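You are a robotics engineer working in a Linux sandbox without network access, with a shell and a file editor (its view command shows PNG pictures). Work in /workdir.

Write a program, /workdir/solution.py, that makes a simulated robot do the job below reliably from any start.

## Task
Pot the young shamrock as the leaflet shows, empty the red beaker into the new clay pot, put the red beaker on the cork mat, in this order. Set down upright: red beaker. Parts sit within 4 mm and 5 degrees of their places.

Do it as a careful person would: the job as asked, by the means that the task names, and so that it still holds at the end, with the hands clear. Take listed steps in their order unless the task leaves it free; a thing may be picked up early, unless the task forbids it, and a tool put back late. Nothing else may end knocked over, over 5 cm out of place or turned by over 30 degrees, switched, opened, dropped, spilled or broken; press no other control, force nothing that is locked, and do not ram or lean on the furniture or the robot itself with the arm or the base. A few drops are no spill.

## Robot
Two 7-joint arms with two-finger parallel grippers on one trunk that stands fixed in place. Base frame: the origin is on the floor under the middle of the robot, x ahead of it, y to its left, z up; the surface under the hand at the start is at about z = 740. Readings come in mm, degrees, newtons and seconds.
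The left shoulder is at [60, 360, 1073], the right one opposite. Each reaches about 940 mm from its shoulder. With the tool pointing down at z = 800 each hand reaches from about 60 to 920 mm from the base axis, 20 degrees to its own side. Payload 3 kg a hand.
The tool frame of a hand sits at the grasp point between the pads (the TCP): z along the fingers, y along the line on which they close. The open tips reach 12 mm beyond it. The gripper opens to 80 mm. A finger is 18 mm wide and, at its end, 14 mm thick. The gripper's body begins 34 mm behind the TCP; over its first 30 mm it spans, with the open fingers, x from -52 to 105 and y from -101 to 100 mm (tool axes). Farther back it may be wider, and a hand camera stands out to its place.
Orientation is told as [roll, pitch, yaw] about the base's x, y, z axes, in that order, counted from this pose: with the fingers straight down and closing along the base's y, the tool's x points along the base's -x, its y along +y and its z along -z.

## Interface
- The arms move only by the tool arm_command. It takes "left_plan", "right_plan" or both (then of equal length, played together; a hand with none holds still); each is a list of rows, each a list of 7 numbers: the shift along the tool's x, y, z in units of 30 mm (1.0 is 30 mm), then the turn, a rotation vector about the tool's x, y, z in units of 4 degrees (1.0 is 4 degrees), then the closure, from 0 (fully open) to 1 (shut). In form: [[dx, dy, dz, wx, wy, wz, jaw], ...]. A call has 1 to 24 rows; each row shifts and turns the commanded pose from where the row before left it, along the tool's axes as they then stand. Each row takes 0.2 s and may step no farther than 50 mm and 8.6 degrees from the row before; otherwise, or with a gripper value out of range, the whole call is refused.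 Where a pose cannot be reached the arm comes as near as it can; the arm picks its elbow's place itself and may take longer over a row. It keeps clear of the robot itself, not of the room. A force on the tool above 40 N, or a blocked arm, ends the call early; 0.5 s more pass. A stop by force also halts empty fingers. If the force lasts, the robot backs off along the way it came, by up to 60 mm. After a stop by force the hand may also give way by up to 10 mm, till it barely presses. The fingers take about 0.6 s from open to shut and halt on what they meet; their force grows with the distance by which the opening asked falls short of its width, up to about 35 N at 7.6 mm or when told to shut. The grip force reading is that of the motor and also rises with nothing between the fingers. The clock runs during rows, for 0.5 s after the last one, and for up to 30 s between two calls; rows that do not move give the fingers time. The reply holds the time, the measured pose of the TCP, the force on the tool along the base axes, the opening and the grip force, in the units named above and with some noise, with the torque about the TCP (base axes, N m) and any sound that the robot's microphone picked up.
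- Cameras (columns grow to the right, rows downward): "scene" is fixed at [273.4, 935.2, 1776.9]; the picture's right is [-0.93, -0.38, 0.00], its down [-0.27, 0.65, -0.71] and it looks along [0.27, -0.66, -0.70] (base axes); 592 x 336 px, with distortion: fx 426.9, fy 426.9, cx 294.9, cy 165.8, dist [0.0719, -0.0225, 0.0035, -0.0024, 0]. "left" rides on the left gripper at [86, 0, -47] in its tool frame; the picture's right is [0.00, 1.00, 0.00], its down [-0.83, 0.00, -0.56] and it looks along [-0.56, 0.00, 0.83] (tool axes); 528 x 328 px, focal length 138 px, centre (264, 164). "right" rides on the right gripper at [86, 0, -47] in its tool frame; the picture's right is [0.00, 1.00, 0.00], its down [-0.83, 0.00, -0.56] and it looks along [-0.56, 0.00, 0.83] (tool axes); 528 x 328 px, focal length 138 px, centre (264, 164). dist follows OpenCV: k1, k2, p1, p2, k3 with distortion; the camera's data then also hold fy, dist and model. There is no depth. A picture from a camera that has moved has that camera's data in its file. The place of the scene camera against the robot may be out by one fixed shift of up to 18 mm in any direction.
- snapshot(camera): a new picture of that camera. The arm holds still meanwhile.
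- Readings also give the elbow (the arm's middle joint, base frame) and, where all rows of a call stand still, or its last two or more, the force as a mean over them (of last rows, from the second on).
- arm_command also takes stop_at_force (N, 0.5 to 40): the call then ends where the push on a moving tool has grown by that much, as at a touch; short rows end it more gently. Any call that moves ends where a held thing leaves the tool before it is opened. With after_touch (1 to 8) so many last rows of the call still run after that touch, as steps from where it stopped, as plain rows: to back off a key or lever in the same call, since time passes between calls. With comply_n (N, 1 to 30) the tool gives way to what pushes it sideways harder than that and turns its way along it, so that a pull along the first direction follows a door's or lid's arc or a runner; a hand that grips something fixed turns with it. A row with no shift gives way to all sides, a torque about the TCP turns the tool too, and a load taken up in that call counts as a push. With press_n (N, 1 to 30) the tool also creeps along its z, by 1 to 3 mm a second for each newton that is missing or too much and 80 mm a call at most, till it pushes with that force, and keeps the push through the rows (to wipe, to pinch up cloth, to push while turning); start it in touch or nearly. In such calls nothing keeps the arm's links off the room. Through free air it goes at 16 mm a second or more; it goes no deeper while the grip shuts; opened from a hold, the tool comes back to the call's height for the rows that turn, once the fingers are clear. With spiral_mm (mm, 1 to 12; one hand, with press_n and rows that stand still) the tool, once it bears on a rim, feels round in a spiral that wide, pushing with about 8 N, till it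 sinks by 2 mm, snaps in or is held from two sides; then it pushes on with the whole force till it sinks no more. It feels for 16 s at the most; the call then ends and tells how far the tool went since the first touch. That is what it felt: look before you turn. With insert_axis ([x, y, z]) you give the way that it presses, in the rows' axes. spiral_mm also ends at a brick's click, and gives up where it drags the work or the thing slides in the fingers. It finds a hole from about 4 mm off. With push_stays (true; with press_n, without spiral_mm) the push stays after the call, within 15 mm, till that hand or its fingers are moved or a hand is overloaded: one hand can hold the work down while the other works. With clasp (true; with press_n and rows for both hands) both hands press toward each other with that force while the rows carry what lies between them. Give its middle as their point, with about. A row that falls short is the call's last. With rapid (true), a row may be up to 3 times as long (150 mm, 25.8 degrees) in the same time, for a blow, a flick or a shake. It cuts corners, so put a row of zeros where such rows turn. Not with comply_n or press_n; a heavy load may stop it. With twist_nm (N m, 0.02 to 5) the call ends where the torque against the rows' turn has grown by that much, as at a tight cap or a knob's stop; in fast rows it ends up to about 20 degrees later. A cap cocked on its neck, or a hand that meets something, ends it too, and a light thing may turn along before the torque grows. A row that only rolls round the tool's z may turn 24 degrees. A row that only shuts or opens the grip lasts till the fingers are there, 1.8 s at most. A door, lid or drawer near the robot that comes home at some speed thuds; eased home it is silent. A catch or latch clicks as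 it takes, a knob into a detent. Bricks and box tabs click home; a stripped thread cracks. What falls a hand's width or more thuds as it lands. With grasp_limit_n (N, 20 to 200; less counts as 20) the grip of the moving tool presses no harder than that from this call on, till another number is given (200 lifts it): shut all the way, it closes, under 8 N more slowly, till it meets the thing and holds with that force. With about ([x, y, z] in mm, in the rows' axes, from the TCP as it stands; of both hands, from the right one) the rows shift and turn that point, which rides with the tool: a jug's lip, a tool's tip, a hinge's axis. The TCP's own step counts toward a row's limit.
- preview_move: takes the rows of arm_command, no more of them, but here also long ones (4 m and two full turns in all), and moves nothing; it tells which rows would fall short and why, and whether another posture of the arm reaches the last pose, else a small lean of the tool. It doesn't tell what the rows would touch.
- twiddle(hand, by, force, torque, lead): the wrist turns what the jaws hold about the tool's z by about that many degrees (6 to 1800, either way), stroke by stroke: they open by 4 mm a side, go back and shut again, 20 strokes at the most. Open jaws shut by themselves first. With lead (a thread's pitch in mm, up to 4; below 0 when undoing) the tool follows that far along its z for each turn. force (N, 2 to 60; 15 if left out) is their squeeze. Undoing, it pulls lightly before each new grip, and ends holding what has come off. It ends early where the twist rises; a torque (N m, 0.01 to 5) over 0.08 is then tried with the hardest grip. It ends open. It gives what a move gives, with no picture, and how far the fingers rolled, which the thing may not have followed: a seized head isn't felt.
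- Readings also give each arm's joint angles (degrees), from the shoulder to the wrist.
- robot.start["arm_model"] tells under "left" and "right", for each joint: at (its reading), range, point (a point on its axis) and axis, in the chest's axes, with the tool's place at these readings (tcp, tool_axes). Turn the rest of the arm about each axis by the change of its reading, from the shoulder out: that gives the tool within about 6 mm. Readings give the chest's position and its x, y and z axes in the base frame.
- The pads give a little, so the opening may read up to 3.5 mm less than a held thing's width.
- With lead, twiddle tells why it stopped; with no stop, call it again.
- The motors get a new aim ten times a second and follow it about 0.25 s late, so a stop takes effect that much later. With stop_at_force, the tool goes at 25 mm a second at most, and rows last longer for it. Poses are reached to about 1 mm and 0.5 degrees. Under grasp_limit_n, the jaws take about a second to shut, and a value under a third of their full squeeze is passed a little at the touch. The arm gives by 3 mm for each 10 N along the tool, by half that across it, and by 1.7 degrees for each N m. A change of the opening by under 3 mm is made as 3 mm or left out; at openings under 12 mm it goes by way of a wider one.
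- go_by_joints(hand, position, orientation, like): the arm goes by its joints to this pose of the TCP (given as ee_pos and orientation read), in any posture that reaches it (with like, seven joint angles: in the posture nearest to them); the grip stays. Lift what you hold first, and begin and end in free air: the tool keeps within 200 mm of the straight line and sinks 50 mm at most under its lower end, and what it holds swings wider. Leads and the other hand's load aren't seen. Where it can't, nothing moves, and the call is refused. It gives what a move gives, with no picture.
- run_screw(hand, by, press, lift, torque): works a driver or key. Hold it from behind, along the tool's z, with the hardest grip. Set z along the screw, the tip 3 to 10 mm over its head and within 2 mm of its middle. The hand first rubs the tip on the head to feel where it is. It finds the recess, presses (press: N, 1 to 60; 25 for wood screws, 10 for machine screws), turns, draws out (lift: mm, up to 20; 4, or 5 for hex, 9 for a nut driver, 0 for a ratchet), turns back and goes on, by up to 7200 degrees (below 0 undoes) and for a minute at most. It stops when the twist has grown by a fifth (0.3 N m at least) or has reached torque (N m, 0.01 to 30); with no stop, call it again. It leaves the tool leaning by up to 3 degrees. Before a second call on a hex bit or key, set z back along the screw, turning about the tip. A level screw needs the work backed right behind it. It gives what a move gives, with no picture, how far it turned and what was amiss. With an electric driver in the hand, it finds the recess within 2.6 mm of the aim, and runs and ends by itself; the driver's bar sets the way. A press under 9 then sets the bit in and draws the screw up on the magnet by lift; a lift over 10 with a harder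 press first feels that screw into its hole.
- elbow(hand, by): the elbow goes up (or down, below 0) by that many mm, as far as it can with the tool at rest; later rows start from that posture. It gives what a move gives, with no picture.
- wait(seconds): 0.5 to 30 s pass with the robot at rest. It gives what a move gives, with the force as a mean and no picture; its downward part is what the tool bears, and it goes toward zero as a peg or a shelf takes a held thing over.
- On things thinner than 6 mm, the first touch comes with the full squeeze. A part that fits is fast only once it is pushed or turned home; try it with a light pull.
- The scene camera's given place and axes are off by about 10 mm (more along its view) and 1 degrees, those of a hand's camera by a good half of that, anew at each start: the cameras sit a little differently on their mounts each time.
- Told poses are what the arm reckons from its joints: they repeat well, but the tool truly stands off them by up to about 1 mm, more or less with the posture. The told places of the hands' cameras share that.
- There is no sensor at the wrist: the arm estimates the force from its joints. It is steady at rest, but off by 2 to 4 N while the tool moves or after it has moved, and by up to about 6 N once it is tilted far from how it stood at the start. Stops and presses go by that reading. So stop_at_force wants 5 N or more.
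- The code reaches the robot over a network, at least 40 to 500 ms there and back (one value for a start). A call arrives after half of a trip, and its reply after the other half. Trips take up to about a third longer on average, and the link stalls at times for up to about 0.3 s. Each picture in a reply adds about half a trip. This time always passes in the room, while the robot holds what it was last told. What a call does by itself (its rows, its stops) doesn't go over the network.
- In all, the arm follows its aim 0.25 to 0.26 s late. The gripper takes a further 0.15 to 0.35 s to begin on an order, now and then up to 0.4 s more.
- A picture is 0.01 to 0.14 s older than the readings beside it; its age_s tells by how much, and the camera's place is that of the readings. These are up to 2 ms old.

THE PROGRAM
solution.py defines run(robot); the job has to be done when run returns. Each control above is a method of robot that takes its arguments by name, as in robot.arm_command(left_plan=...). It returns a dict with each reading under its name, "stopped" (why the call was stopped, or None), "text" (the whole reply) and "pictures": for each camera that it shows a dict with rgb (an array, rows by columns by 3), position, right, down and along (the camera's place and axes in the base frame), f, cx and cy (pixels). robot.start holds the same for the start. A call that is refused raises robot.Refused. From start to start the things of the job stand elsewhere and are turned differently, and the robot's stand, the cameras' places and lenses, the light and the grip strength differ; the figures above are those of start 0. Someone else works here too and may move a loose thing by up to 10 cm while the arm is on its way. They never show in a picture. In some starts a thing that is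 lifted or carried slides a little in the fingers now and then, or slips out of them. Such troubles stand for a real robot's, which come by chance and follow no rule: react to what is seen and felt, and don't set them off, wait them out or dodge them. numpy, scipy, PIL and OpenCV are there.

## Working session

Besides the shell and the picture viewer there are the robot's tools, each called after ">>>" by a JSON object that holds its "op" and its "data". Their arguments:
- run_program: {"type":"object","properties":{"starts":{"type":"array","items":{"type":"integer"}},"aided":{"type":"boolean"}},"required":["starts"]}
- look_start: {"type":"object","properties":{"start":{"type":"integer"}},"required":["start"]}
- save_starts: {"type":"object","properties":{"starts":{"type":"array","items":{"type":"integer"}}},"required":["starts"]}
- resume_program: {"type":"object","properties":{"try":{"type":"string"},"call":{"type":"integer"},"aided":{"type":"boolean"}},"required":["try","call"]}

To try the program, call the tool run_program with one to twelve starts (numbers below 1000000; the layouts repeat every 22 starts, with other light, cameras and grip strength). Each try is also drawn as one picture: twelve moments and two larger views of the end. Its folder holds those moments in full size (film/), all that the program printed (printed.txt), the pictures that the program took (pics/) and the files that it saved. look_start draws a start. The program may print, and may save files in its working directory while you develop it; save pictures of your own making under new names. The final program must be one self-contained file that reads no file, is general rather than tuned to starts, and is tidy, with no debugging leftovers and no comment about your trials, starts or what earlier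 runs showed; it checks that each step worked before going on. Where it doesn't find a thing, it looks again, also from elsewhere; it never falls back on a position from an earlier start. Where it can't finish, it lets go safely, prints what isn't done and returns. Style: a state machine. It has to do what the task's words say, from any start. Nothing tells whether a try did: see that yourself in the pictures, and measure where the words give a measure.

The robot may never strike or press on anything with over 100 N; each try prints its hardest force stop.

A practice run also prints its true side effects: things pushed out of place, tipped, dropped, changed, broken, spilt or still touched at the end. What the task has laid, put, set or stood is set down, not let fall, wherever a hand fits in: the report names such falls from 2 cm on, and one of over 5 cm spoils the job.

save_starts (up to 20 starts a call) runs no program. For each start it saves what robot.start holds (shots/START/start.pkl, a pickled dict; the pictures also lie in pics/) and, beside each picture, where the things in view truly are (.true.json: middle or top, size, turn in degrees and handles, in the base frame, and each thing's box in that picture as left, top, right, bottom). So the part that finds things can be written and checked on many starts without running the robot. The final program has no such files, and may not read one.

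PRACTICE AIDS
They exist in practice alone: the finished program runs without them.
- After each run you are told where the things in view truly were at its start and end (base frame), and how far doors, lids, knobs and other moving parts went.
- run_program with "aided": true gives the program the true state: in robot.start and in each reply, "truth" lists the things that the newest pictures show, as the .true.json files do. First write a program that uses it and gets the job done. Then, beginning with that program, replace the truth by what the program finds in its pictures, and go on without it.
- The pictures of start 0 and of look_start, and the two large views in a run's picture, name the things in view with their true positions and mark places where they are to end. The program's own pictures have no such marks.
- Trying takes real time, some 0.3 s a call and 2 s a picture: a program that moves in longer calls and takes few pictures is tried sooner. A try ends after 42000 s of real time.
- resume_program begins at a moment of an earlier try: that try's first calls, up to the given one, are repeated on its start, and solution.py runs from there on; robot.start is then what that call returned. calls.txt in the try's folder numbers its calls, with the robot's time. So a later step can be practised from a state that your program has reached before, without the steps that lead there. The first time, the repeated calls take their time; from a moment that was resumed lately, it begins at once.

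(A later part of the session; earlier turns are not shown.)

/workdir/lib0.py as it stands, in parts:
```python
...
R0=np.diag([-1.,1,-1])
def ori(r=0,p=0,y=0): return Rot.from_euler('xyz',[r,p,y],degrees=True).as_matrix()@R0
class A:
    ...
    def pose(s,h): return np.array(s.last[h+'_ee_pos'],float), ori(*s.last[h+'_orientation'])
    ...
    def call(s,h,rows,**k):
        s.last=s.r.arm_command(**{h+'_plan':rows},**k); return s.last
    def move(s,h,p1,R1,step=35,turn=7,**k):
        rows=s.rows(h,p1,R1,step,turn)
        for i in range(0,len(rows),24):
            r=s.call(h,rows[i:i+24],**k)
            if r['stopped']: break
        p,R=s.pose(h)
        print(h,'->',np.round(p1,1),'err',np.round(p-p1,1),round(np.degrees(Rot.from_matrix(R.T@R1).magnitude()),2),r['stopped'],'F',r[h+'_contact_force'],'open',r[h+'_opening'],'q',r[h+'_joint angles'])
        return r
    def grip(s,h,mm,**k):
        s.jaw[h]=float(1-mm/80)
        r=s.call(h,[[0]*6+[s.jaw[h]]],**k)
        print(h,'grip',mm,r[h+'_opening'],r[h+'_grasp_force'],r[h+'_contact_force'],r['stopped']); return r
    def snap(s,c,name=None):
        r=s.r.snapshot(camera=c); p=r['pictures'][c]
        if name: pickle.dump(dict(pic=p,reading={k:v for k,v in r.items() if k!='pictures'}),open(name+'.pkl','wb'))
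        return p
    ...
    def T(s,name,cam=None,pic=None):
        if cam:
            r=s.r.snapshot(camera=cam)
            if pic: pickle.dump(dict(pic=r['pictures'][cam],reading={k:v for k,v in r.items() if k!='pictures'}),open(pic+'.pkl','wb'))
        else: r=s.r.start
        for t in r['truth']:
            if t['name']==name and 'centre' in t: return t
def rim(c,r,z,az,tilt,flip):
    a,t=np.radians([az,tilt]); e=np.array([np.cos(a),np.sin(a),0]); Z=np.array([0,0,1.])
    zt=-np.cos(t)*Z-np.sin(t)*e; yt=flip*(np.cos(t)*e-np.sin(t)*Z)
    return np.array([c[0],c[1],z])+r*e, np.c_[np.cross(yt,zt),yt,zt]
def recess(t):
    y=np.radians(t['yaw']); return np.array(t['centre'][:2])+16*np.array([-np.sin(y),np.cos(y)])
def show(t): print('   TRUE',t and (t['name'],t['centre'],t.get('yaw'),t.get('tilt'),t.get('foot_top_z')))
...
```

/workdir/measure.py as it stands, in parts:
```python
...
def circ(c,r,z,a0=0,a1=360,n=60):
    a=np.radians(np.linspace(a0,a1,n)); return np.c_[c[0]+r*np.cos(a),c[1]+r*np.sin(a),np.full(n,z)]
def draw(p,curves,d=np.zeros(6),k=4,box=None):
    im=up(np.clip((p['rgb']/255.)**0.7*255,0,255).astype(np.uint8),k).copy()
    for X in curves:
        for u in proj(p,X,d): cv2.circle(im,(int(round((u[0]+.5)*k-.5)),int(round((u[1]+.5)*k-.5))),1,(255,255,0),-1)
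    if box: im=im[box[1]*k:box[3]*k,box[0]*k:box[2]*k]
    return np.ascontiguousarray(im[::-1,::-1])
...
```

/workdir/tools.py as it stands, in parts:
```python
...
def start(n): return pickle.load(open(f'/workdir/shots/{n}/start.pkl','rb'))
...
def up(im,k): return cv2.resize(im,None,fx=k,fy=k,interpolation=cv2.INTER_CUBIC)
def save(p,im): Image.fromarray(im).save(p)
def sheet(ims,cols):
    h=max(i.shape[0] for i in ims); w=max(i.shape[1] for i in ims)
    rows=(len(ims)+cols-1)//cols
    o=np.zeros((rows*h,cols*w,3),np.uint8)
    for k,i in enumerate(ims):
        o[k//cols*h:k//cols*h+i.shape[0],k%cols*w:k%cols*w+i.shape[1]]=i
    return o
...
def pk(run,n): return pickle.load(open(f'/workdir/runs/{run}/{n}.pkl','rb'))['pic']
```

View /workdir/tmp/a.png

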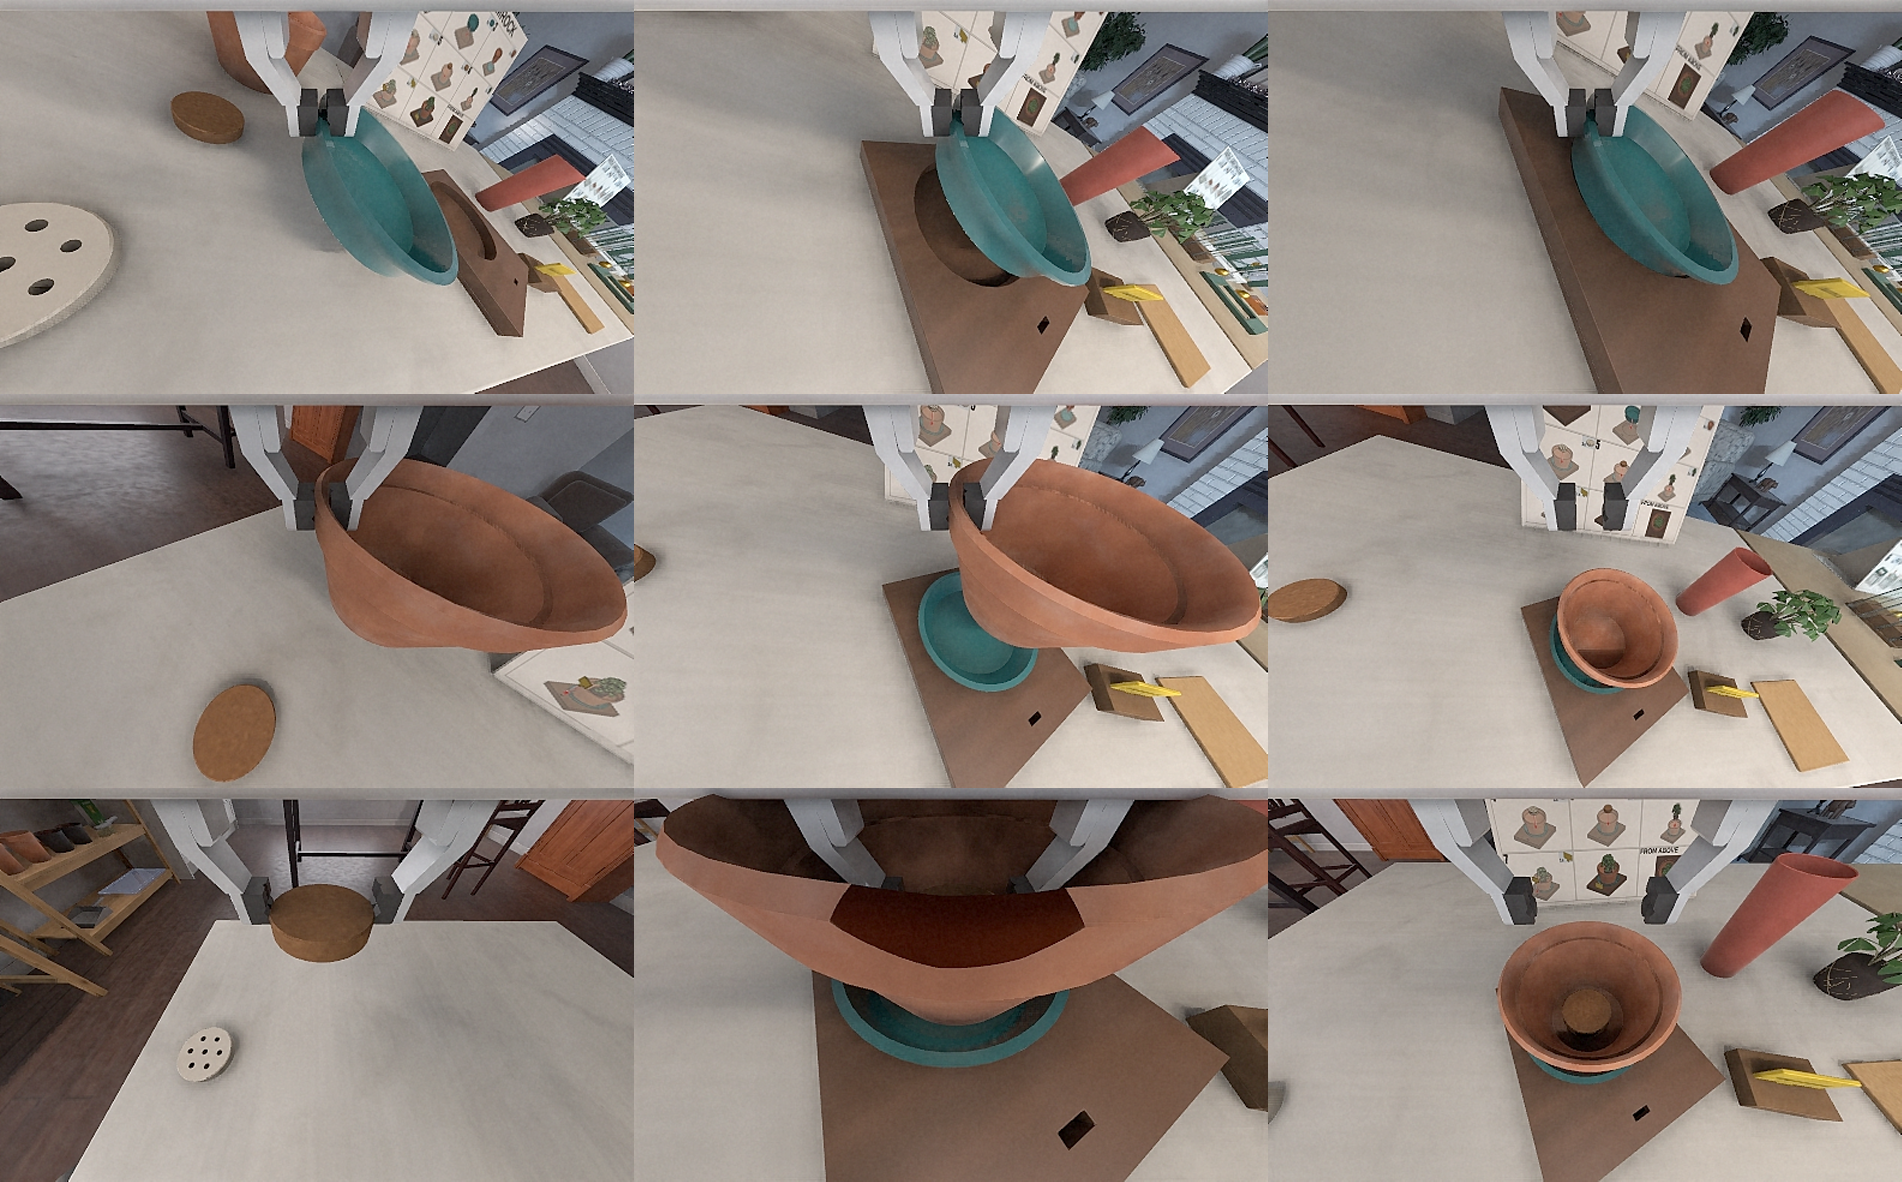

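```bash
cd /workdir
sed -i "s/        print(h,'->'.*/        print(h[0],np.round(p1),'err',np.round(p-p1,1),round(np.degrees(Rot.from_matrix(R.T@R1).magnitude()),1),(r['stopped'] or '')[:18],'F',r[h+'_contact_force'],'open',r[h+'_opening']) if (r['stopped'] or np.abs(p-p1).max()>3 or s.verbose) else 0/; s/        s.n=0/        s.verbose=False/" lib0.py
cat lib0.py > solution.py; cat >> solution.py <<'E'
def run(robot):
    a=A(robot); h='left'
    a.move('right',[480,-450,1100],ori())
    def rimmove(name,r,z,tilt,over,az1,az2,zp,tag,F):
        t=a.T(name,h); p,R=rim(t['centre'],r,740+z,az1,tilt,1)
        a.grip(h,30)
        a.move(h,p+Z*120,R); t=a.T(name,h); p,R=rim(t['centre'],r,740+z,az1,tilt,1)
        p=p+R[:,2]*(over-12)
        a.move(h,p-R[:,2]*35,R); a.move(h,p,R,step=10)
        a.grip(h,0); show(a.T(name,h))
        a.move(h,p+Z*60,R,step=15); show(a.T(name,h,tag+'_held'))
        c=recess(a.T('wooden pot stand',h) or a.T('wooden pot stand','scene')); p,R=rim(c,r,zp+z,az2,tilt,1); p=p+R[:,2]*(over-12)
        a.move(h,p+Z*60,R); show(a.T(name,h,tag+'_over'))
        a.move(h,p+Z*25,R); a.move(h,p-Z*6,R,step=3,stop_at_force=F); show(a.T(name,h,tag+'_down'))
        a.grip(h,14); show(a.T(name,h))
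        p,R=a.pose(h); a.move(h,p-R[:,2]*40,R,step=15); a.move(h,p+Z*120,R); show(a.T(name,h,tag+'_end'))
    rimmove('glazed saucer',68.7,26.4,27,14,90,90,746,'saucer',8)
    rimmove('new clay pot',67.5,86,7,17,130,90,752,'pot',6)
    for name,th in (('drainage disc',12),('coir disc',13)):
        R=ori(0,0,90)
        a.grip(h,80)
        a.move(h,[600,400,950],ori(0,0,45))
        c=a.T(name,h)['centre']
        a.move(h,[c[0],c[1],860],R)
        for z in (840,820,800,780):
            c=a.T(name,h)['centre']; print(z+20,c); a.move(h,[c[0],c[1],z],R)
        a.move(h,[c[0],c[1],740+th+12-8],R,step=10)
        a.grip(h,0,grasp_limit_n=200)
        a.move(h,[c[0],c[1],900],R,step=20); show(a.T(name,h,name[:4]+'_held'))
        R=ori(); a.move(h,[690,50,900],R); c=a.T('new clay pot',h)['centre']
        a.move(h,[c[0],c[1],820],R); a.move(h,[c[0],c[1],805],R,step=3,stop_at_force=5); show(a.T(name,h,name[:4]+'_down'))
        a.grip(h,60); a.call(h,[[0]*6+[a.jaw[h]]]*2); show(a.T(name,h,name[:4]+'_end'))
        a.move(h,[c[0],c[1],900],R); a.T(name,h,name[:4]+'_top')
    a.move(h,[480,400,1100],ori())
    print('first half done')
    h='right'; a.verbose=True; name='young shamrock'
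    a.move(h,[700,-314,950],ori()); c=a.T(name,h)['centre']
    def tufts(pic=None):
        r=a.r.snapshot(camera=h)
        if pic: pickle.dump(dict(pic=r['pictures'][h]),open(pic+'.pkl','wb'))
        print('  ',[(t.get('now') if 'now' in t else (t['centre'],t['tilt'])) for t in r['truth'] if 'tuft' in t['name'] or t['name']==name])
    for z in (880,840,825,810,795,783):
        a.move(h,[c[0],c[1],z],ori(),step=6); tufts('plant%d'%z)
    a.grip(h,0,grasp_limit_n=20); tufts()
    a.move(h,[c[0],c[1],940],ori(),step=15); tufts('plant_held')
    a.move(h,[690,50,940],ori()); c=a.T('new clay pot',h)['centre']
    a.move(h,[c[0],c[1],845],ori(),step=15); a.move(h,[c[0],c[1],820],ori(),step=3,stop_at_force=5); tufts('plant_down')
    a.grip(h,72); tufts()
    a.move(h,[c[0],c[1],930],ori(),step=8); tufts('plant_end')
    a.move(h,[c[0]-20,c[1],930],ori(),step=8); tufts()
E
```

```text
(no output)
```

>>> {"op": "run_program", "data": {"starts": [4], "aided": true}}

```text
start 4: the program ran to its end; ended at 132 s after 125 calls; force stops 4, the hardest at 50 N; side effects: rp shamrock on the floor; picture: runs/007_start4/film.png
truly, at the start (base frame, mm): wooden pot stand middle [677.0, 42.0, 750.0], turned -63.0 degrees; yellow name label middle [623.0, -138.0, 769.0], turned -99.0 degrees; glazed saucer middle [651.0, 270.0, 753.0], turned -168.0 degrees; new clay pot middle [854.0, 396.0, 783.0], turned 87.0 degrees; drainage disc middle [583.0, 439.0, 746.0], turned -116.0 degrees; coir disc middle [717.0, 411.0, 747.0], turned 50.0 degrees; young shamrock middle [745.0, -314.0, 763.0], turned 125.0 degrees; red beaker middle [787.0, -162.0, 810.0], turned 85.0 degrees; cork mat top [589.0, -290.0, 745.0], turned -87.0 degrees; first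 young leaf tuft middle [722.0, -296.0, 830.0], turned to 0.0 degrees (shut -45.0, open 60.0); second young leaf tuft middle [723.0, -330.0, 834.0], turned to 0.0 degrees (shut -45.0, open 60.0); fifth young leaf tuft middle [754.0, -288.0, 834.0], turned to 0.0 degrees (shut -45.0, open 60.0); third young leaf tuft middle [754.0, -338.0, 838.0], turned to 0.0 degrees (shut -45.0, open 60.0); fourth young leaf tuft middle [772.0, -314.0, 836.0], turned to 0.0 degrees (shut -45.0, open 60.0); little label block middle [623.0, -138.0, 750.0], turned -99.0 degrees; cork mat middle [589.0, -290.0, 743.0], turned -87.0 degrees
truly, at the end (base frame, mm): wooden pot stand middle [677.0, 45.0, 750.0], turned -63.0 degrees; yellow name label middle [623.0, -138.0, 769.0], turned -99.0 degrees; glazed saucer middle [690.0, 53.0, 759.0], turned -169.0 degrees; new clay pot middle [690.0, 61.0, 795.0], turned 46.0 degrees; drainage disc middle [692.0, 63.0, 765.0], turned 151.0 degrees; coir disc middle [689.0, 60.0, 777.0], turned -44.0 degrees; young shamrock middle [187.0, -351.0, 23.0], turned 132.0 degrees; red beaker middle [787.0, -162.0, 810.0], turned 85.0 degrees; cork mat top [589.0, -290.0, 745.0], turned -87.0 degrees; little label block middle [623.0, -138.0, 750.0], turned -99.0 degrees; leaflet middle [1065.0, 14.0, 873.0], turned -83.0 degrees; cork mat middle [589.0, -290.0, 743.0], turned -87.0 degrees
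truly, parts that move: first young leaf tuft turns from -45 (shut) to 60 (open) degrees: 0 at the start, 0 to 0.6 on the way, 0.6 at the end; second young leaf tuft turns from -45 (shut) to 60 (open) degrees: 0 at the start, -0.4 to 1.6 on the way, 1.5 at the end; fifth young leaf tuft turns from -45 (shut) to 60 (open) degrees: 0 at the start, -4.1 to 8.7 on the way, -1.3 at the end; third young leaf tuft turns from -45 (shut) to 60 (open) degrees: 0 at the start, -32.4 to 0.8 on the way, -0.5 at the end; fourth young leaf tuft turns from -45 (shut) to 60 (open) degrees: 0 at the start, -2.5 to 0.1 on the way, -2.3 at the end
UE ('drainage disc', [582.0, 440.0, 890.0], -116.0, 1, [883.0, 896.0])
   TRUE ('drainage disc', [693.0, 52.0, 795.0], 154.0, 0, [789.0, 801.0])
left grip 60 60.5 0.1 [0.4, 0.9, 1.2] None
   TRUE ('drainage disc', [694.0, 53.0, 765.0], 154.0, 0, [759.0, 771.0])
left grip 80 79.9 0.1 [0.0, 0.9, 1.6] None
860 [717.0, 411.0, 747.0]
840 [717.0, 411.0, 747.0]
820 [717.0, 411.0, 747.0]
800 [717.0, 411.0, 747.0]
left grip 0 53.5 33.9 [2.0, 0.3, 1.4] None
   TRUE ('coir disc', [718.0, 411.0, 890.0], 50.0, 1, [883.0, 897.0])
   TRUE ('coir disc', [692.0, 52.0, 794.0], -41.0, 0, [788.0, 801.0])
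left grip 60 59.4 0.0 [-0.3, 0.8, -0.7] None
   TRUE ('coir disc', [691.0, 51.0, 777.0], -41.0, 0, [771.0, 784.0])
first half done
r [ 700 -314  950] err [-0.3  0.3  0.9] 0.1  F [1.1, -3.1, 0.4] open 79.9
r [ 745. -314.  880.] err [-0.2 -0.2  0.3] 0.0  F [-1.3, -1.4, 0.8] open 79.9
   [([745.0, -314.0, 763.0], 0), 0.0, 0.0, 0.0, 0.0, 0.0]
r [ 745. -314.  840.] err [0.7 0.3 4. ] 0.2  F [-2.7, -1.7, 9.7] open 79.9
   [([745.0, -316.0, 763.0], 0), 0.0, 0.8, 0.0, 0.0, 6.9]
r [ 745. -314.  825.] err [ 5.3 -0.3 19.5] 1.1 stopped in row 4 ( F [-1.8, 0.6, 4.0] open 79.9
   [([745.0, -317.0, 763.0], 0), 0.0, -1.0, 7.0, 0.0, 0.0]
r [ 745. -314.  810.] err [ 7.4 -0.5 33.9] 1.5 stopped in row 6 ( F [-2.5, -0.7, 6.3] open 79.9
   [([745.0, -317.0, 763.0], 0), 0.0, -2.0, 8.2, 0.0, -0.0]
r [ 745. -314.  795.] err [ 8.9 -0.2 49.1] 1.8 stopped in row 6 ( F [-3.3, -0.4, 9.6] open 79.9
   [([746.0, -318.0, 763.0], 1), 0.0, -2.1, 8.4, 0.0, -0.0]
r [ 745. -314.  783.] err [10.3 -1.1 60.7] 2.0 stopped in row 5 ( F [-0.6, -1.7, 9.0] open 79.9
   [([746.0, -318.0, 763.0], 0), 0.0, -2.1, 8.6, 0.0, -0.0]
right grip 0 45.4 18.7 [-1.6, 0.2, 16.1] None
   [([747.0, -327.0, 764.0], 3), -32.2, -4.1, 0.1, -0.0, -0.2]
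r [ 745. -314.  940.] err [-0.6 -1.  -6.9] 0.6  F [0.4, -1.1, -1.7] open 44.8
   [([734.0, -330.0, 849.0], 5), -32.4, -4.1, 0.1, -0.0, -0.4]
r [690  50 940] err [-0.9 -1.2  0.7] 0.2 stopped in row 11  F [-0.3, -0.2, 0.2] open 18.6
r [690.  61. 845.] err [-0.6  0.   0.2] 0.2  F [0.3, -1.1, -0.2] open 0.0
r [690.  61. 820.] err [ 0.5  0.4 -0.7] 0.2  F [-0.4, -1.1, 2.6] open 0.0
   [([187.0, -351.0, 23.0], 0)]
right grip 72 72.1 0.0 [0.2, -0.9, 0.9] None
   [([187.0, -351.0, 23.0], 0)]
r [690.  61. 930.] err [-0.2 -0.2  0. ] 0.4  F [-1.3, -1.0, -2.0] open 72.1
   [([187.0, -351.0, 23.0], 0)]
r [670.  61. 930.] err [-0.3  0.2 -0.1] 0.3  F [-0.8, 0.3, -0.2] open 72.1
   [([187.0, -351.0, 23.0], 0)]
```

```bash
cd /workdir; head -22 runs/007_start4/printed.txt | cut -c1-200; cat shots/4/pics/000_left.true.json | python3 -c "
import json,sys
for t in json.load(sys.stdin)['things']:
    if 'tuft' in t['name'] or 'leaflet' in t['name']: print(t)"; python3 -c "
from measure import *
r='007_start4'
f=lambda n:up((255*(pk(r,n)['rgb'][::-1,::-1][:,84:444]/255.)**.8).astype(np.uint8),1.5)
p=pk('004_start0','plant_side'); p['cx']-=.5; p['cy']-=.5
C=[circ((736,-259),a,b) for a,b in ((27.5,786),(23,740),(55,815),(50,850),(35,875))]
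save('tmp/a.png',sheet([draw(p,C,np.array([-7.1,-.8,-.6,.17,.04,-.45]),k=7,box=(210,140,320,275)),sheet([f('plant880'),f('plant840')],1)],2))
"
```

```text
left grip 30 30.0 0.1 [0.4, 0.9, 0.7] None
left grip 0 5.1 34.0 [2.6, -0.5, 2.9] None
   TRUE ('glazed saucer', [651.0, 270.0, 754.0], -168.0, 0, [740.0, 767.0])
   TRUE ('glazed saucer', [649.0, 271.0, 807.0], -169.0, 4, [788.0, 827.0])
   TRUE ('glazed saucer', [689.0, 50.0, 818.0], -169.0, 3, [800.0, 836.0])
l [691. 117. 765.] err [-0.2  0.4 15.1] 0.2 stopped in row 8 ( F [-1.0, -0.2, -1.8] open 4.9
   TRUE ('glazed saucer', [690.0, 51.0, 764.0], -169.0, 3, [746.0, 782.0])
left grip 14 13.5 0.1 [1.1, 0.0, 3.4] None
   TRUE ('glazed saucer', [690.0, 52.0, 761.0], -169.0, 2, [745.0, 778.0])
   TRUE ('glazed saucer', [690.0, 52.0, 760.0], -169.0, 0, [746.0, 773.0])
left grip 30 29.7 0.1 [1.4, 2.0, 0.3] None
left grip 0 7.6 33.9 [-0.9, 0.0, 2.6] None
   TRUE ('new clay pot', [854.0, 396.0, 783.0], 88.0, 1, [739.0, 827.0])
   TRUE ('new clay pot', [855.0, 398.0, 842.0], 89.0, 1, [797.0, 887.0])
   TRUE ('new clay pot', [691.0, 53.0, 853.0], 48.0, 1, [809.0, 898.0])
l [691. 119. 827.] err [ 0.2 -0.4  6.6] 0.3 stopped in row 11  F [0.5, 0.5, -1.8] open 7.3
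   TRUE ('new clay pot', [692.0, 53.0, 795.0], 48.0, 1, [751.0, 839.0])
left grip 14 14.3 0.0 [-0.4, -0.1, -0.1] None
   TRUE ('new clay pot', [692.0, 52.0, 795.0], 48.0, 0, [752.0, 838.0])
   TRUE ('new clay pot', [692.0, 52.0, 795.0], 48.0, 0, [752.0, 838.0])
left grip 80 79.9 0.1 [0.6, -0.4, 0.1] None
860 [583.0, 439.0, 746.0]
{'name': 'first young leaf tuft', 'centre': [722.0, -296.0, 830.0], 'moves': 'turns', 'axis': [-0.61, -0.8, 0.0], 'pivot': [739.0, -309.0, 788.0], 'now': 0.0, 'shut_open': [-45.0, 60.0], 'box': [19, 154, 59, 176]}
{'name': 'second young leaf tuft', 'centre': [723.0, -330.0, 834.0], 'moves': 'turns', 'axis': [0.57, -0.82, 0.0], 'pivot': [739.0, -318.0, 788.0], 'now': 0.0, 'shut_open': [-45.0, 60.0], 'box': [10, 153, 48, 176]}
{'name': 'fifth young leaf tuft', 'centre': [754.0, -288.0, 834.0], 'moves': 'turns', 'axis': [-0.94, 0.33, 0.0], 'pivot': [748.0, -306.0, 788.0], 'now': 0.0, 'shut_open': [-45.0, 60.0], 'box': [21, 163, 72, 183]}
{'name': 'third young leaf tuft', 'centre': [754.0, -338.0, 838.0], 'moves': 'turns', 'axis': [0.96, 0.29, 0.0], 'pivot': [747.0, -322.0, 788.0], 'now': 0.0, 'shut_open': [-45.0, 60.0], 'box': [16, 163, 55, 181]}
{'name': 'fourth young leaf tuft', 'centre': [772.0, -314.0, 836.0], 'moves': 'turns', 'axis': [0.02, 1.0, 0.0], 'pivot': [753.0, -314.0, 788.0], 'now': 0.0, 'shut_open': [-45.0, 60.0], 'box': [27, 165, 61, 184]}
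```

View /workdir/tmp/a.png

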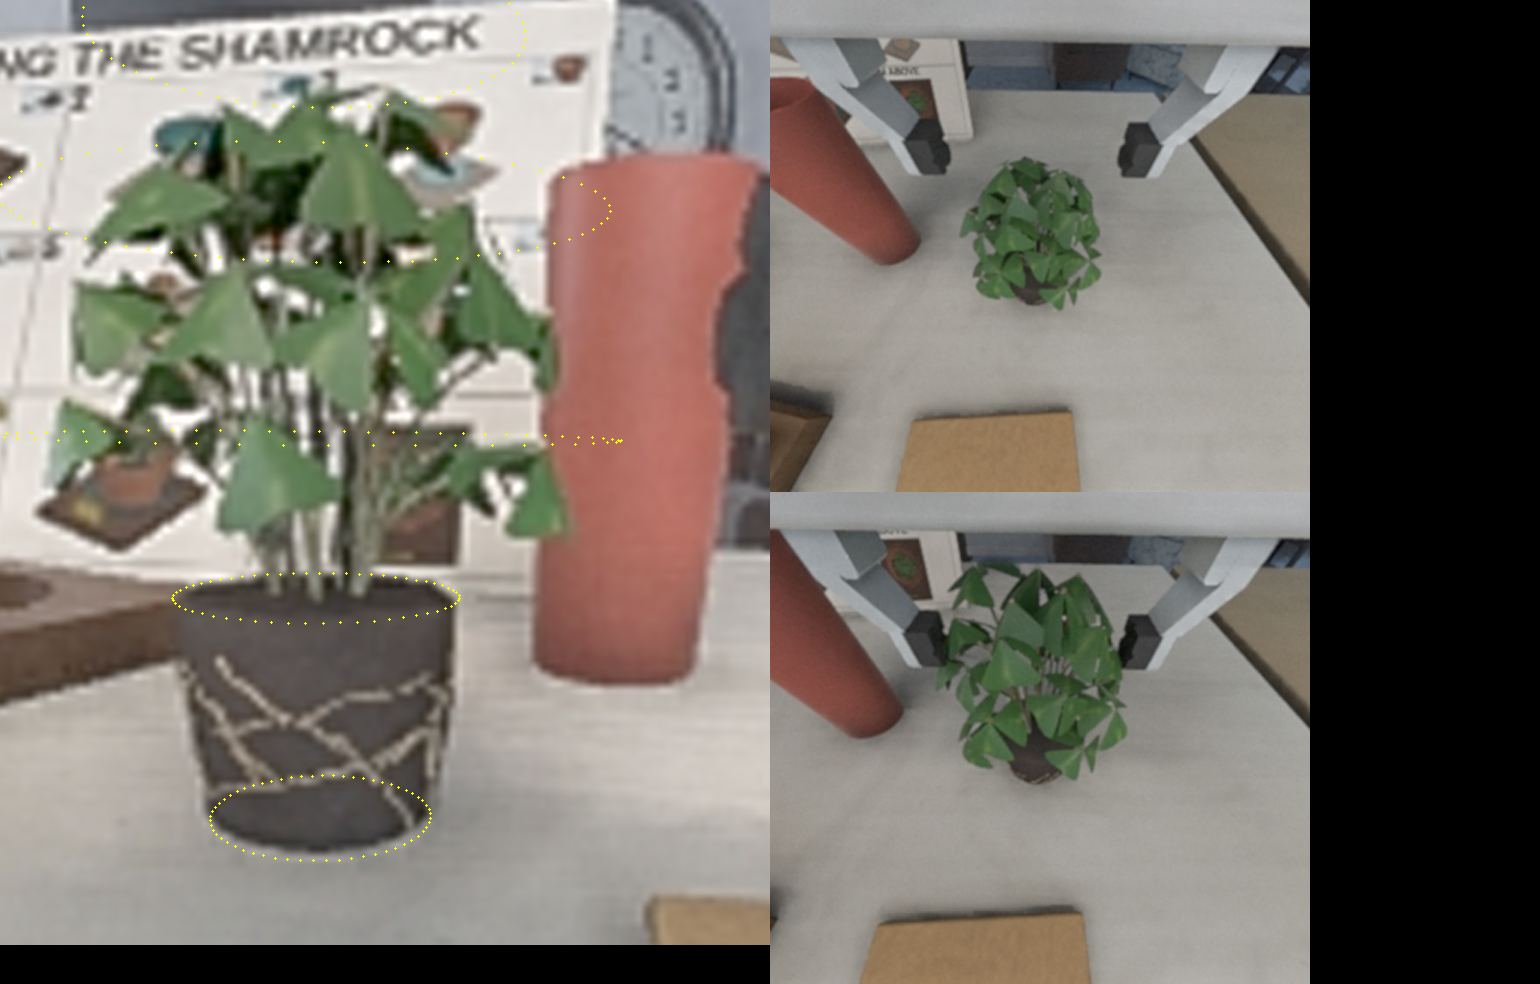

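```bash
cd /workdir
cat >> lib0.py <<'E'
def slant(az,al,up):
    a,t=np.radians([az,al]); e=np.array([np.cos(a),np.sin(a),0])
    zt=np.sin(t)*e-np.cos(t)*Z; xt=(np.cos(t)*e+np.sin(t)*Z)*(1 if up else -1)
    return np.c_[xt,np.cross(zt,xt),zt]
def tufts(a,h,pic=None,tag=''):
    r=a.r.snapshot(camera=h)
    if pic: pickle.dump(dict(pic=r['pictures'][h]),open(pic+'.pkl','wb'))
    T=sorted([t for t in r['truth'] if 'tuft' in t['name']],key=lambda t:t['name'][:3]); P=[t for t in r['truth'] if t['name']=='young shamrock']
    print('  ',tag,P and (P[0]['centre'],P[0]['tilt']),[t['now'] for t in T]); return P and P[0]
def goj(a,h,p,R,like=None):
    e=Rot.from_matrix(R@R0).as_euler('xyz',degrees=True)
    k=dict(like=like) if like else {}
    a.last=a.r.go_by_joints(hand=h,position=[float(x) for x in p],orientation=[float(x) for x in e],**k)
E
cat lib0.py > solution.py; cat >> solution.py <<'E'
def run(robot):
    a=A(robot); h='right'
    a.move('left',[480,450,1100],ori())
    a.move(h,[650,-314,980],ori())
    for up,al,az in ((0,45,0),(0,45,36),(0,45,18),(1,37,36),(1,37,0),(1,50,36)):
        print('== up',up,'al',al,'az',az)
        if up: a.move(h,[680,-330,980],ori(0,0,110)); a.move(h,[680,-330,980],ori(0,0,180))
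        c=np.array(tufts(a,h)['centre']); R=slant(az,al,up); n=R[:,0]*(1 if up else -1)
        p=np.r_[c[:2],786]-R[:,2]*6+n*3; e=np.array([np.cos(np.radians(az)),np.sin(np.radians(az)),0])
        a.move(h,p-e*80+Z*150,R); a.move(h,p-e*75+Z*10,R)
        for s in (45,30,15,0):
            r=a.move(h,p-e*s+Z*s/7,R,step=5,stop_at_force=7); tufts(a,h,None,s)
            if r['stopped']: break
        else:
            a.grip(h,0,grasp_limit_n=20); tufts(a,h,f'p{up}{al}{az}','gripped')
            a.move(h,p+Z*20,R,step=8); tufts(a,h,None,'lifted')
            a.move(h,p+Z*.5,R,step=4); a.grip(h,80); tufts(a,h,None,'let go')
        a.move(h,p-e*75+Z*10,R,step=8); tufts(a,h,None,'away')
        a.move(h,p-e*80+Z*180,R)
        a.move(h,[680,-330,980],ori(0,0,110 if up else 0))
E
```

```text
(no output)
```

>>> {"op": "run_program", "data": {"starts": [4], "aided": true}}

```text
start 4: the program ran to its end; ended at 177 s after 140 calls; force stops 0; side effects: none; picture: runs/008_start4/film.png
truly, at the start (base frame, mm): wooden pot stand middle [677.0, 42.0, 750.0], turned -63.0 degrees; yellow name label middle [623.0, -138.0, 769.0], turned -99.0 degrees; glazed saucer middle [651.0, 270.0, 753.0], turned -168.0 degrees; new clay pot middle [854.0, 396.0, 783.0], turned 87.0 degrees; drainage disc middle [583.0, 439.0, 746.0], turned -116.0 degrees; coir disc middle [717.0, 411.0, 747.0], turned 50.0 degrees; young shamrock middle [745.0, -314.0, 763.0], turned 125.0 degrees; red beaker middle [787.0, -162.0, 810.0], turned 85.0 degrees; cork mat top [589.0, -290.0, 745.0], turned -87.0 degrees; first young leaf tuft middle [722.0, -296.0, 830.0], turned to 0.0 degrees (shut -45.0, open 60.0); second young leaf tuft middle [723.0, -330.0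, 834.0], turned to 0.0 degrees (shut -45.0, open 60.0); fifth young leaf tuft middle [754.0, -288.0, 834.0], turned to 0.0 degrees (shut -45.0, open 60.0); third young leaf tuft middle [754.0, -338.0, 838.0], turned to 0.0 degrees (shut -45.0, open 60.0); fourth young leaf tuft middle [772.0, -314.0, 836.0], turned to 0.0 degrees (shut -45.0, open 60.0); little label block middle [623.0, -138.0, 750.0], turned -99.0 degrees; cork mat middle [589.0, -290.0, 743.0], turned -87.0 degrees
truly, at the end (base frame, mm): wooden pot stand middle [677.0, 42.0, 750.0], turned -63.0 degrees; yellow name label middle [623.0, -138.0, 769.0], turned -99.0 degrees; glazed saucer middle [651.0, 270.0, 753.0], turned -168.0 degrees; new clay pot middle [854.0, 396.0, 783.0], turned 87.0 degrees; drainage disc middle [583.0, 439.0, 746.0], turned -116.0 degrees; coir disc middle [717.0, 411.0, 747.0], turned 50.0 degrees; young shamrock middle [911.0, -264.0, 762.0], turned 98.0 degrees; red beaker middle [799.0, -152.0, 810.0], turned 103.0 degrees; cork mat top [589.0, -290.0, 745.0], turned -87.0 degrees; cork mat middle [589.0, -290.0, 743.0], turned -87.0 degrees; second young leaf tuft middle [884.0, -268.0, 834.0], turned to -0.7 degrees (shut -45.0, open 60.0); third young leaf tuft middle [907.0, -289.0, 838.0], turned to -0.7 degrees (shut -45.0, open 60.0); first young leaf tuft middle [899.0, -237.0, 829.0], turned to -0.2 degrees (shut -45.0, open 60.0); fourth young leaf tuft middle [934.0, -277.0, 835.0], turned to -0.0 degrees (shut -45.0, open 60.0); fifth young leaf tuft middle [931.0, -246.0, 834.0], turned to 0.0 degrees (shut -45.0, open 60.0); little label block middle [623.0, -138.0, 750.0], turned -99.0 degrees
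truly, parts that move: first young leaf tuft turns from -45 (shut) to 60 (open) degrees: 0 at the start, -1.8 to 4.2 on the way, -0.2 at the end; second young leaf tuft turns from -45 (shut) to 60 (open) degrees: 0 at the start, -20.9 to 5.2 on the way, -0.7 at the end; fifth young leaf tuft turns from -45 (shut) to 60 (open) degrees: 0 at the start, -0.1 to 0 on the way, 0 at the end; third young leaf tuft turns from -45 (shut) to 60 (open) degrees: 0 at the start, -16.5 to 0.9 on the way, -0.7 at the end; fourth young leaf tuft turns from -45 (shut) to 60 (open) degrees: 0 at the start, -0.8 to 0.4 on the way, -0 at the end
0, -0.1, -0.8, -0.6]
r [ 721. -321.  802.] err [ 0.   0.9 -3.6] 0.2  F [-1.7, -1.6, -1.0] open 79.7
   away ([821.0, -289.0, 762.0], 0) [-0.0, -0.0, -0.1, -0.8, -0.6]
== up 1 al 37 az 36
    ([821.0, -289.0, 762.0], 0) [-0.0, -0.0, -0.1, -0.8, -0.6]
   45 ([821.0, -289.0, 762.0], 0) [-0.0, -0.0, -0.1, -0.8, -0.6]
   30 ([821.0, -289.0, 762.0], 0) [-0.0, -0.0, -0.1, -0.7, -3.6]
   15 ([826.0, -285.0, 762.0], 0) [-0.0, -0.0, -0.1, -0.6, -16.0]
   0 ([841.0, -273.0, 762.0], 0) [-0.0, -0.0, 0.4, -0.5, -9.8]
right grip 0 0.0 26.6 [-0.8, -1.0, 0.8] None
   gripped ([853.0, -270.0, 762.0], 0) [-0.1, -0.0, -0.5, -0.1, -0.7]
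   lifted ([843.0, -276.0, 765.0], 8) [-0.0, -0.0, -0.5, -0.1, -15.4]
r [ 820. -290.  793.] err [0.9 0.2 3.8] 0.2  F [-2.5, -0.8, 6.2] open 0.0
right grip 80 79.9 0.0 [-3.1, -1.8, 2.1] None
   let go ([850.0, -281.0, 762.0], 0) [0.0, -0.0, -0.7, 0.6, -2.1]
r [ 759. -334.  803.] err [ 0.1 -0.7 -3.5] 0.2  F [0.9, -2.4, 1.0] open 79.9
   away ([850.0, -281.0, 762.0], 0) [0.0, -0.0, -0.7, 0.6, -0.7]
== up 1 al 37 az 0
    ([850.0, -281.0, 762.0], 0) [0.0, -0.0, -0.7, 0.6, -0.7]
   45 ([850.0, -281.0, 762.0], 0) [0.0, -0.0, -0.7, 0.6, -0.7]
   30 ([850.0, -281.0, 762.0], 0) [0.0, -0.0, -0.7, 0.6, -0.7]
   15 ([866.0, -286.0, 762.0], 0) [0.0, -0.0, -0.6, 3.2, -0.6]
   0 ([881.0, -289.0, 762.0], 0) [0.0, -0.0, -0.6, 5.2, -0.6]
right grip 0 0.3 0.1 [0.3, -1.5, -0.5] None
   gripped ([887.0, -282.0, 762.0], 0) [-0.1, -0.0, -0.2, -8.2, -0.5]
   lifted ([879.0, -284.0, 765.0], 6) [-0.1, -0.0, -0.2, -19.2, -0.4]
r [ 849. -281.  793.] err [ 0.2 -0.3  3.1] 0.7  F [-1.6, -0.6, 4.5] open 0.0
right grip 80 79.4 0.1 [-2.3, -0.5, -1.1] None
   let go ([881.0, -285.0, 762.0], 0) [-0.0, -0.7, -0.1, -0.6, -0.3]
   away ([881.0, -285.0, 762.0], 0) [-0.0, -0.7, -0.1, -0.6, -0.3]
== up 1 al 50 az 36
    ([881.0, -285.0, 762.0], 0) [-0.0, -0.7, -0.1, -0.6, -0.3]
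   45 ([881.0, -285.0, 762.0], 0) [-0.0, -0.7, -0.1, -0.6, -0.3]
   30 ([881.0, -285.0, 762.0], 0) [-0.0, -0.7, -0.1, -0.6, -0.3]
   15 ([888.0, -282.0, 762.0], 0) [-0.0, -0.7, -0.1, 0.8, -0.3]
   0 ([903.0, -276.0, 762.0], 0) [-0.0, -0.6, -0.1, 0.8, -0.2]
right grip 0 0.0 27.1 [0.1, -3.0, 0.0] None
   gripped ([909.0, -265.0, 762.0], 0) [-0.0, -0.2, -0.1, -1.1, -0.6]
   lifted ([908.0, -266.0, 764.0], 3) [0.0, -0.2, -0.0, -13.5, 0.3]
right grip 80 79.9 0.1 [-2.0, -2.1, 0.1] None
   let go ([911.0, -264.0, 762.0], 0) [0.0, -0.2, -0.0, -0.7, -0.7]
   away ([911.0, -264.0, 762.0], 0) [0.0, -0.2, -0.0, -0.7, -0.7]
```

```bash
cd /workdir; head -42 runs/008_start4/printed.txt | cut -c1-150 | grep -v "^r \["; python3 -c "
from measure import *
r='008_start4'
f=lambda n:up((255*(pk(r,n)['rgb'][::-1,::-1][:,84:444]/255.)**.8).astype(np.uint8),1.5)
s=start(10)['pictures']['scene']['rgb']; s2=start(4)['pictures']['scene']['rgb']; s3=start(6)['pictures']['scene']['rgb']
save('tmp/a.png',sheet([f('p0450'),f('p04536'),f('p13736'),up(s[0:140,170:330],3.4),up(s2[0:140,180:340],3.4),up(s3[196:336,170:330],3.4)],3))
"
```

```text
== up 0 al 45 az 0
    ([745.0, -314.0, 763.0], 0) [0.0, 0.0, 0.0, 0.0, 0.0]
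   45 ([745.0, -314.0, 763.0], 0) [0.0, 0.0, 0.0, 0.0, 0.0]
   30 ([750.0, -318.0, 763.0], 0) [0.0, 1.0, 0.0, 0.0, 0.0]
   15 ([755.0, -320.0, 763.0], 0) [0.0, 2.0, -0.0, 0.0, 0.0]
   0 ([770.0, -325.0, 763.0], 0) [0.0, 4.2, 0.0, 0.0, 0.0]
right grip 0 0.0 26.4 [-1.1, -2.0, 1.1] None
   gripped ([780.0, -318.0, 763.0], 0) [-0.0, -0.5, 0.0, -3.8, 0.0]
   lifted ([773.0, -317.0, 765.0], 5) [-0.0, -0.5, 0.0, -20.9, 0.0]
right grip 80 79.7 0.0 [0.5, -2.1, 0.6] None
   let go ([771.0, -310.0, 763.0], 0) [-0.0, -1.8, 0.0, -0.7, -0.7]
   away ([771.0, -310.0, 763.0], 0) [-0.0, -0.7, 0.0, -0.7, -0.7]
== up 0 al 45 az 36
    ([771.0, -310.0, 763.0], 0) [-0.0, -0.7, 0.0, -0.7, -0.7]
   45 ([771.0, -310.0, 763.0], 0) [-0.0, -0.7, 0.0, -0.7, -0.7]
   30 ([772.0, -310.0, 763.0], 0) [-0.0, -0.7, 0.0, -1.2, -0.7]
   15 ([778.0, -308.0, 763.0], 0) [-0.0, -0.6, 0.0, -0.0, -0.6]
   0 ([796.0, -299.0, 763.0], 0) [-0.0, -0.6, 0.0, 1.2, 0.6]
right grip 0 0.0 0.0 [-1.6, -2.1, 0.1] None
   gripped ([802.0, -290.0, 763.0], 0) [-0.0, -0.2, 0.0, -0.4, -5.7]
   lifted ([792.0, -295.0, 766.0], 9) [-0.0, -0.2, 0.0, -2.0, -15.4]
right grip 80 79.9 0.1 [-3.2, -2.7, -0.2] None
   let go ([794.0, -297.0, 762.0], 0) [0.0, -0.1, -0.8, -0.7, -0.7]
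   away ([794.0, -297.0, 762.0], 0) [0.0, -0.1, -0.8, -0.7, -0.7]
== up 0 al 45 az 18
    ([794.0, -297.0, 762.0], 0) [0.0, -0.1, -0.8, -0.7, -0.7]
   45 ([794.0, -297.0, 762.0], 0) [0.0, -0.1, -0.8, -0.7, -0.7]
   30 ([795.0, -298.0, 762.0], 0) [0.0, -0.1, -0.7, -0.9, -0.7]
   15 ([801.0, -295.0, 762.0], 0) [0.0, -0.1, -0.6, -0.7, -0.5]
   0 ([816.0, -289.0, 762.0], 0) [0.0, -0.1, -0.5, -0.7, 0.8]
right grip 0 0.5 0.0 [-0.8, -1.9, 0.8] None
   gripped ([829.0, -289.0, 762.0], 0) [-0.1, -0.1, -0.2, -0.5, -4.2]
   lifted ([820.0, -290.0, 765.0], 8) [-0.1, -0.0, -0.2, -1.8, -16.5]
right grip 80 79.7 0.1 [-1.8, -3.9, -0.5] None
```

View /workdir/tmp/a.png

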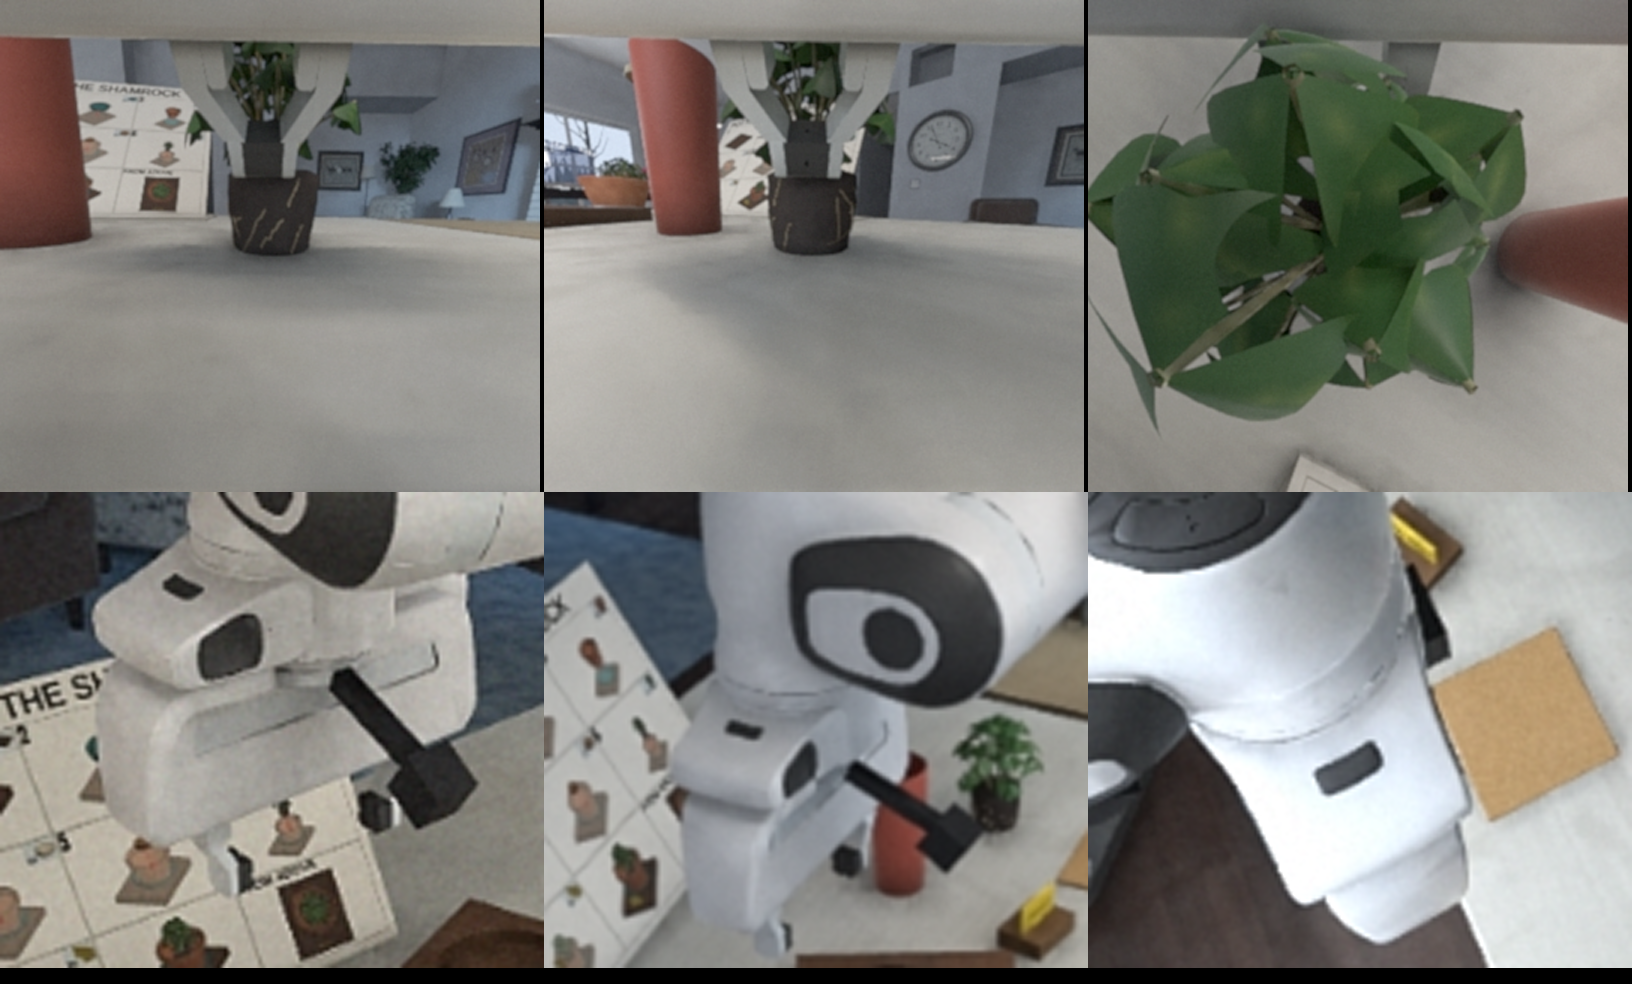

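```bash
cd /workdir
cat lib0.py > solution.py; cat >> solution.py <<'E'
def run(robot):
    a=A(robot); h='right'
    a.move('left',[480,450,1100],ori())
    a.move(h,[650,-314,980],ori())
    for yaw in range(-48,37,12):
        t=tufts(a,h,None,'== yaw %d'%yaw); c=t['centre']; R=ori(0,0,yaw); print('plant yaw',t['yaw'])
        a.move(h,[c[0],c[1],900],R)
        for z in (850,835,820,800,783):
            r=a.move(h,[c[0],c[1],z],R,step=4,stop_at_force=8); tufts(a,h,None,z)
            if r['stopped']: break
        a.move(h,[c[0],c[1],900],R,step=10)
    a.move(h,[600,-100,1000],ori(0,0,0))
    a.move('left',[640,60,1010],ori(0,-20,-110)); a.snap('left','hand_side')
    a.move(h,[600,-100,1000],ori(0,0,90)); a.snap('left','hand_back')
E
```

```text
(no output)
```

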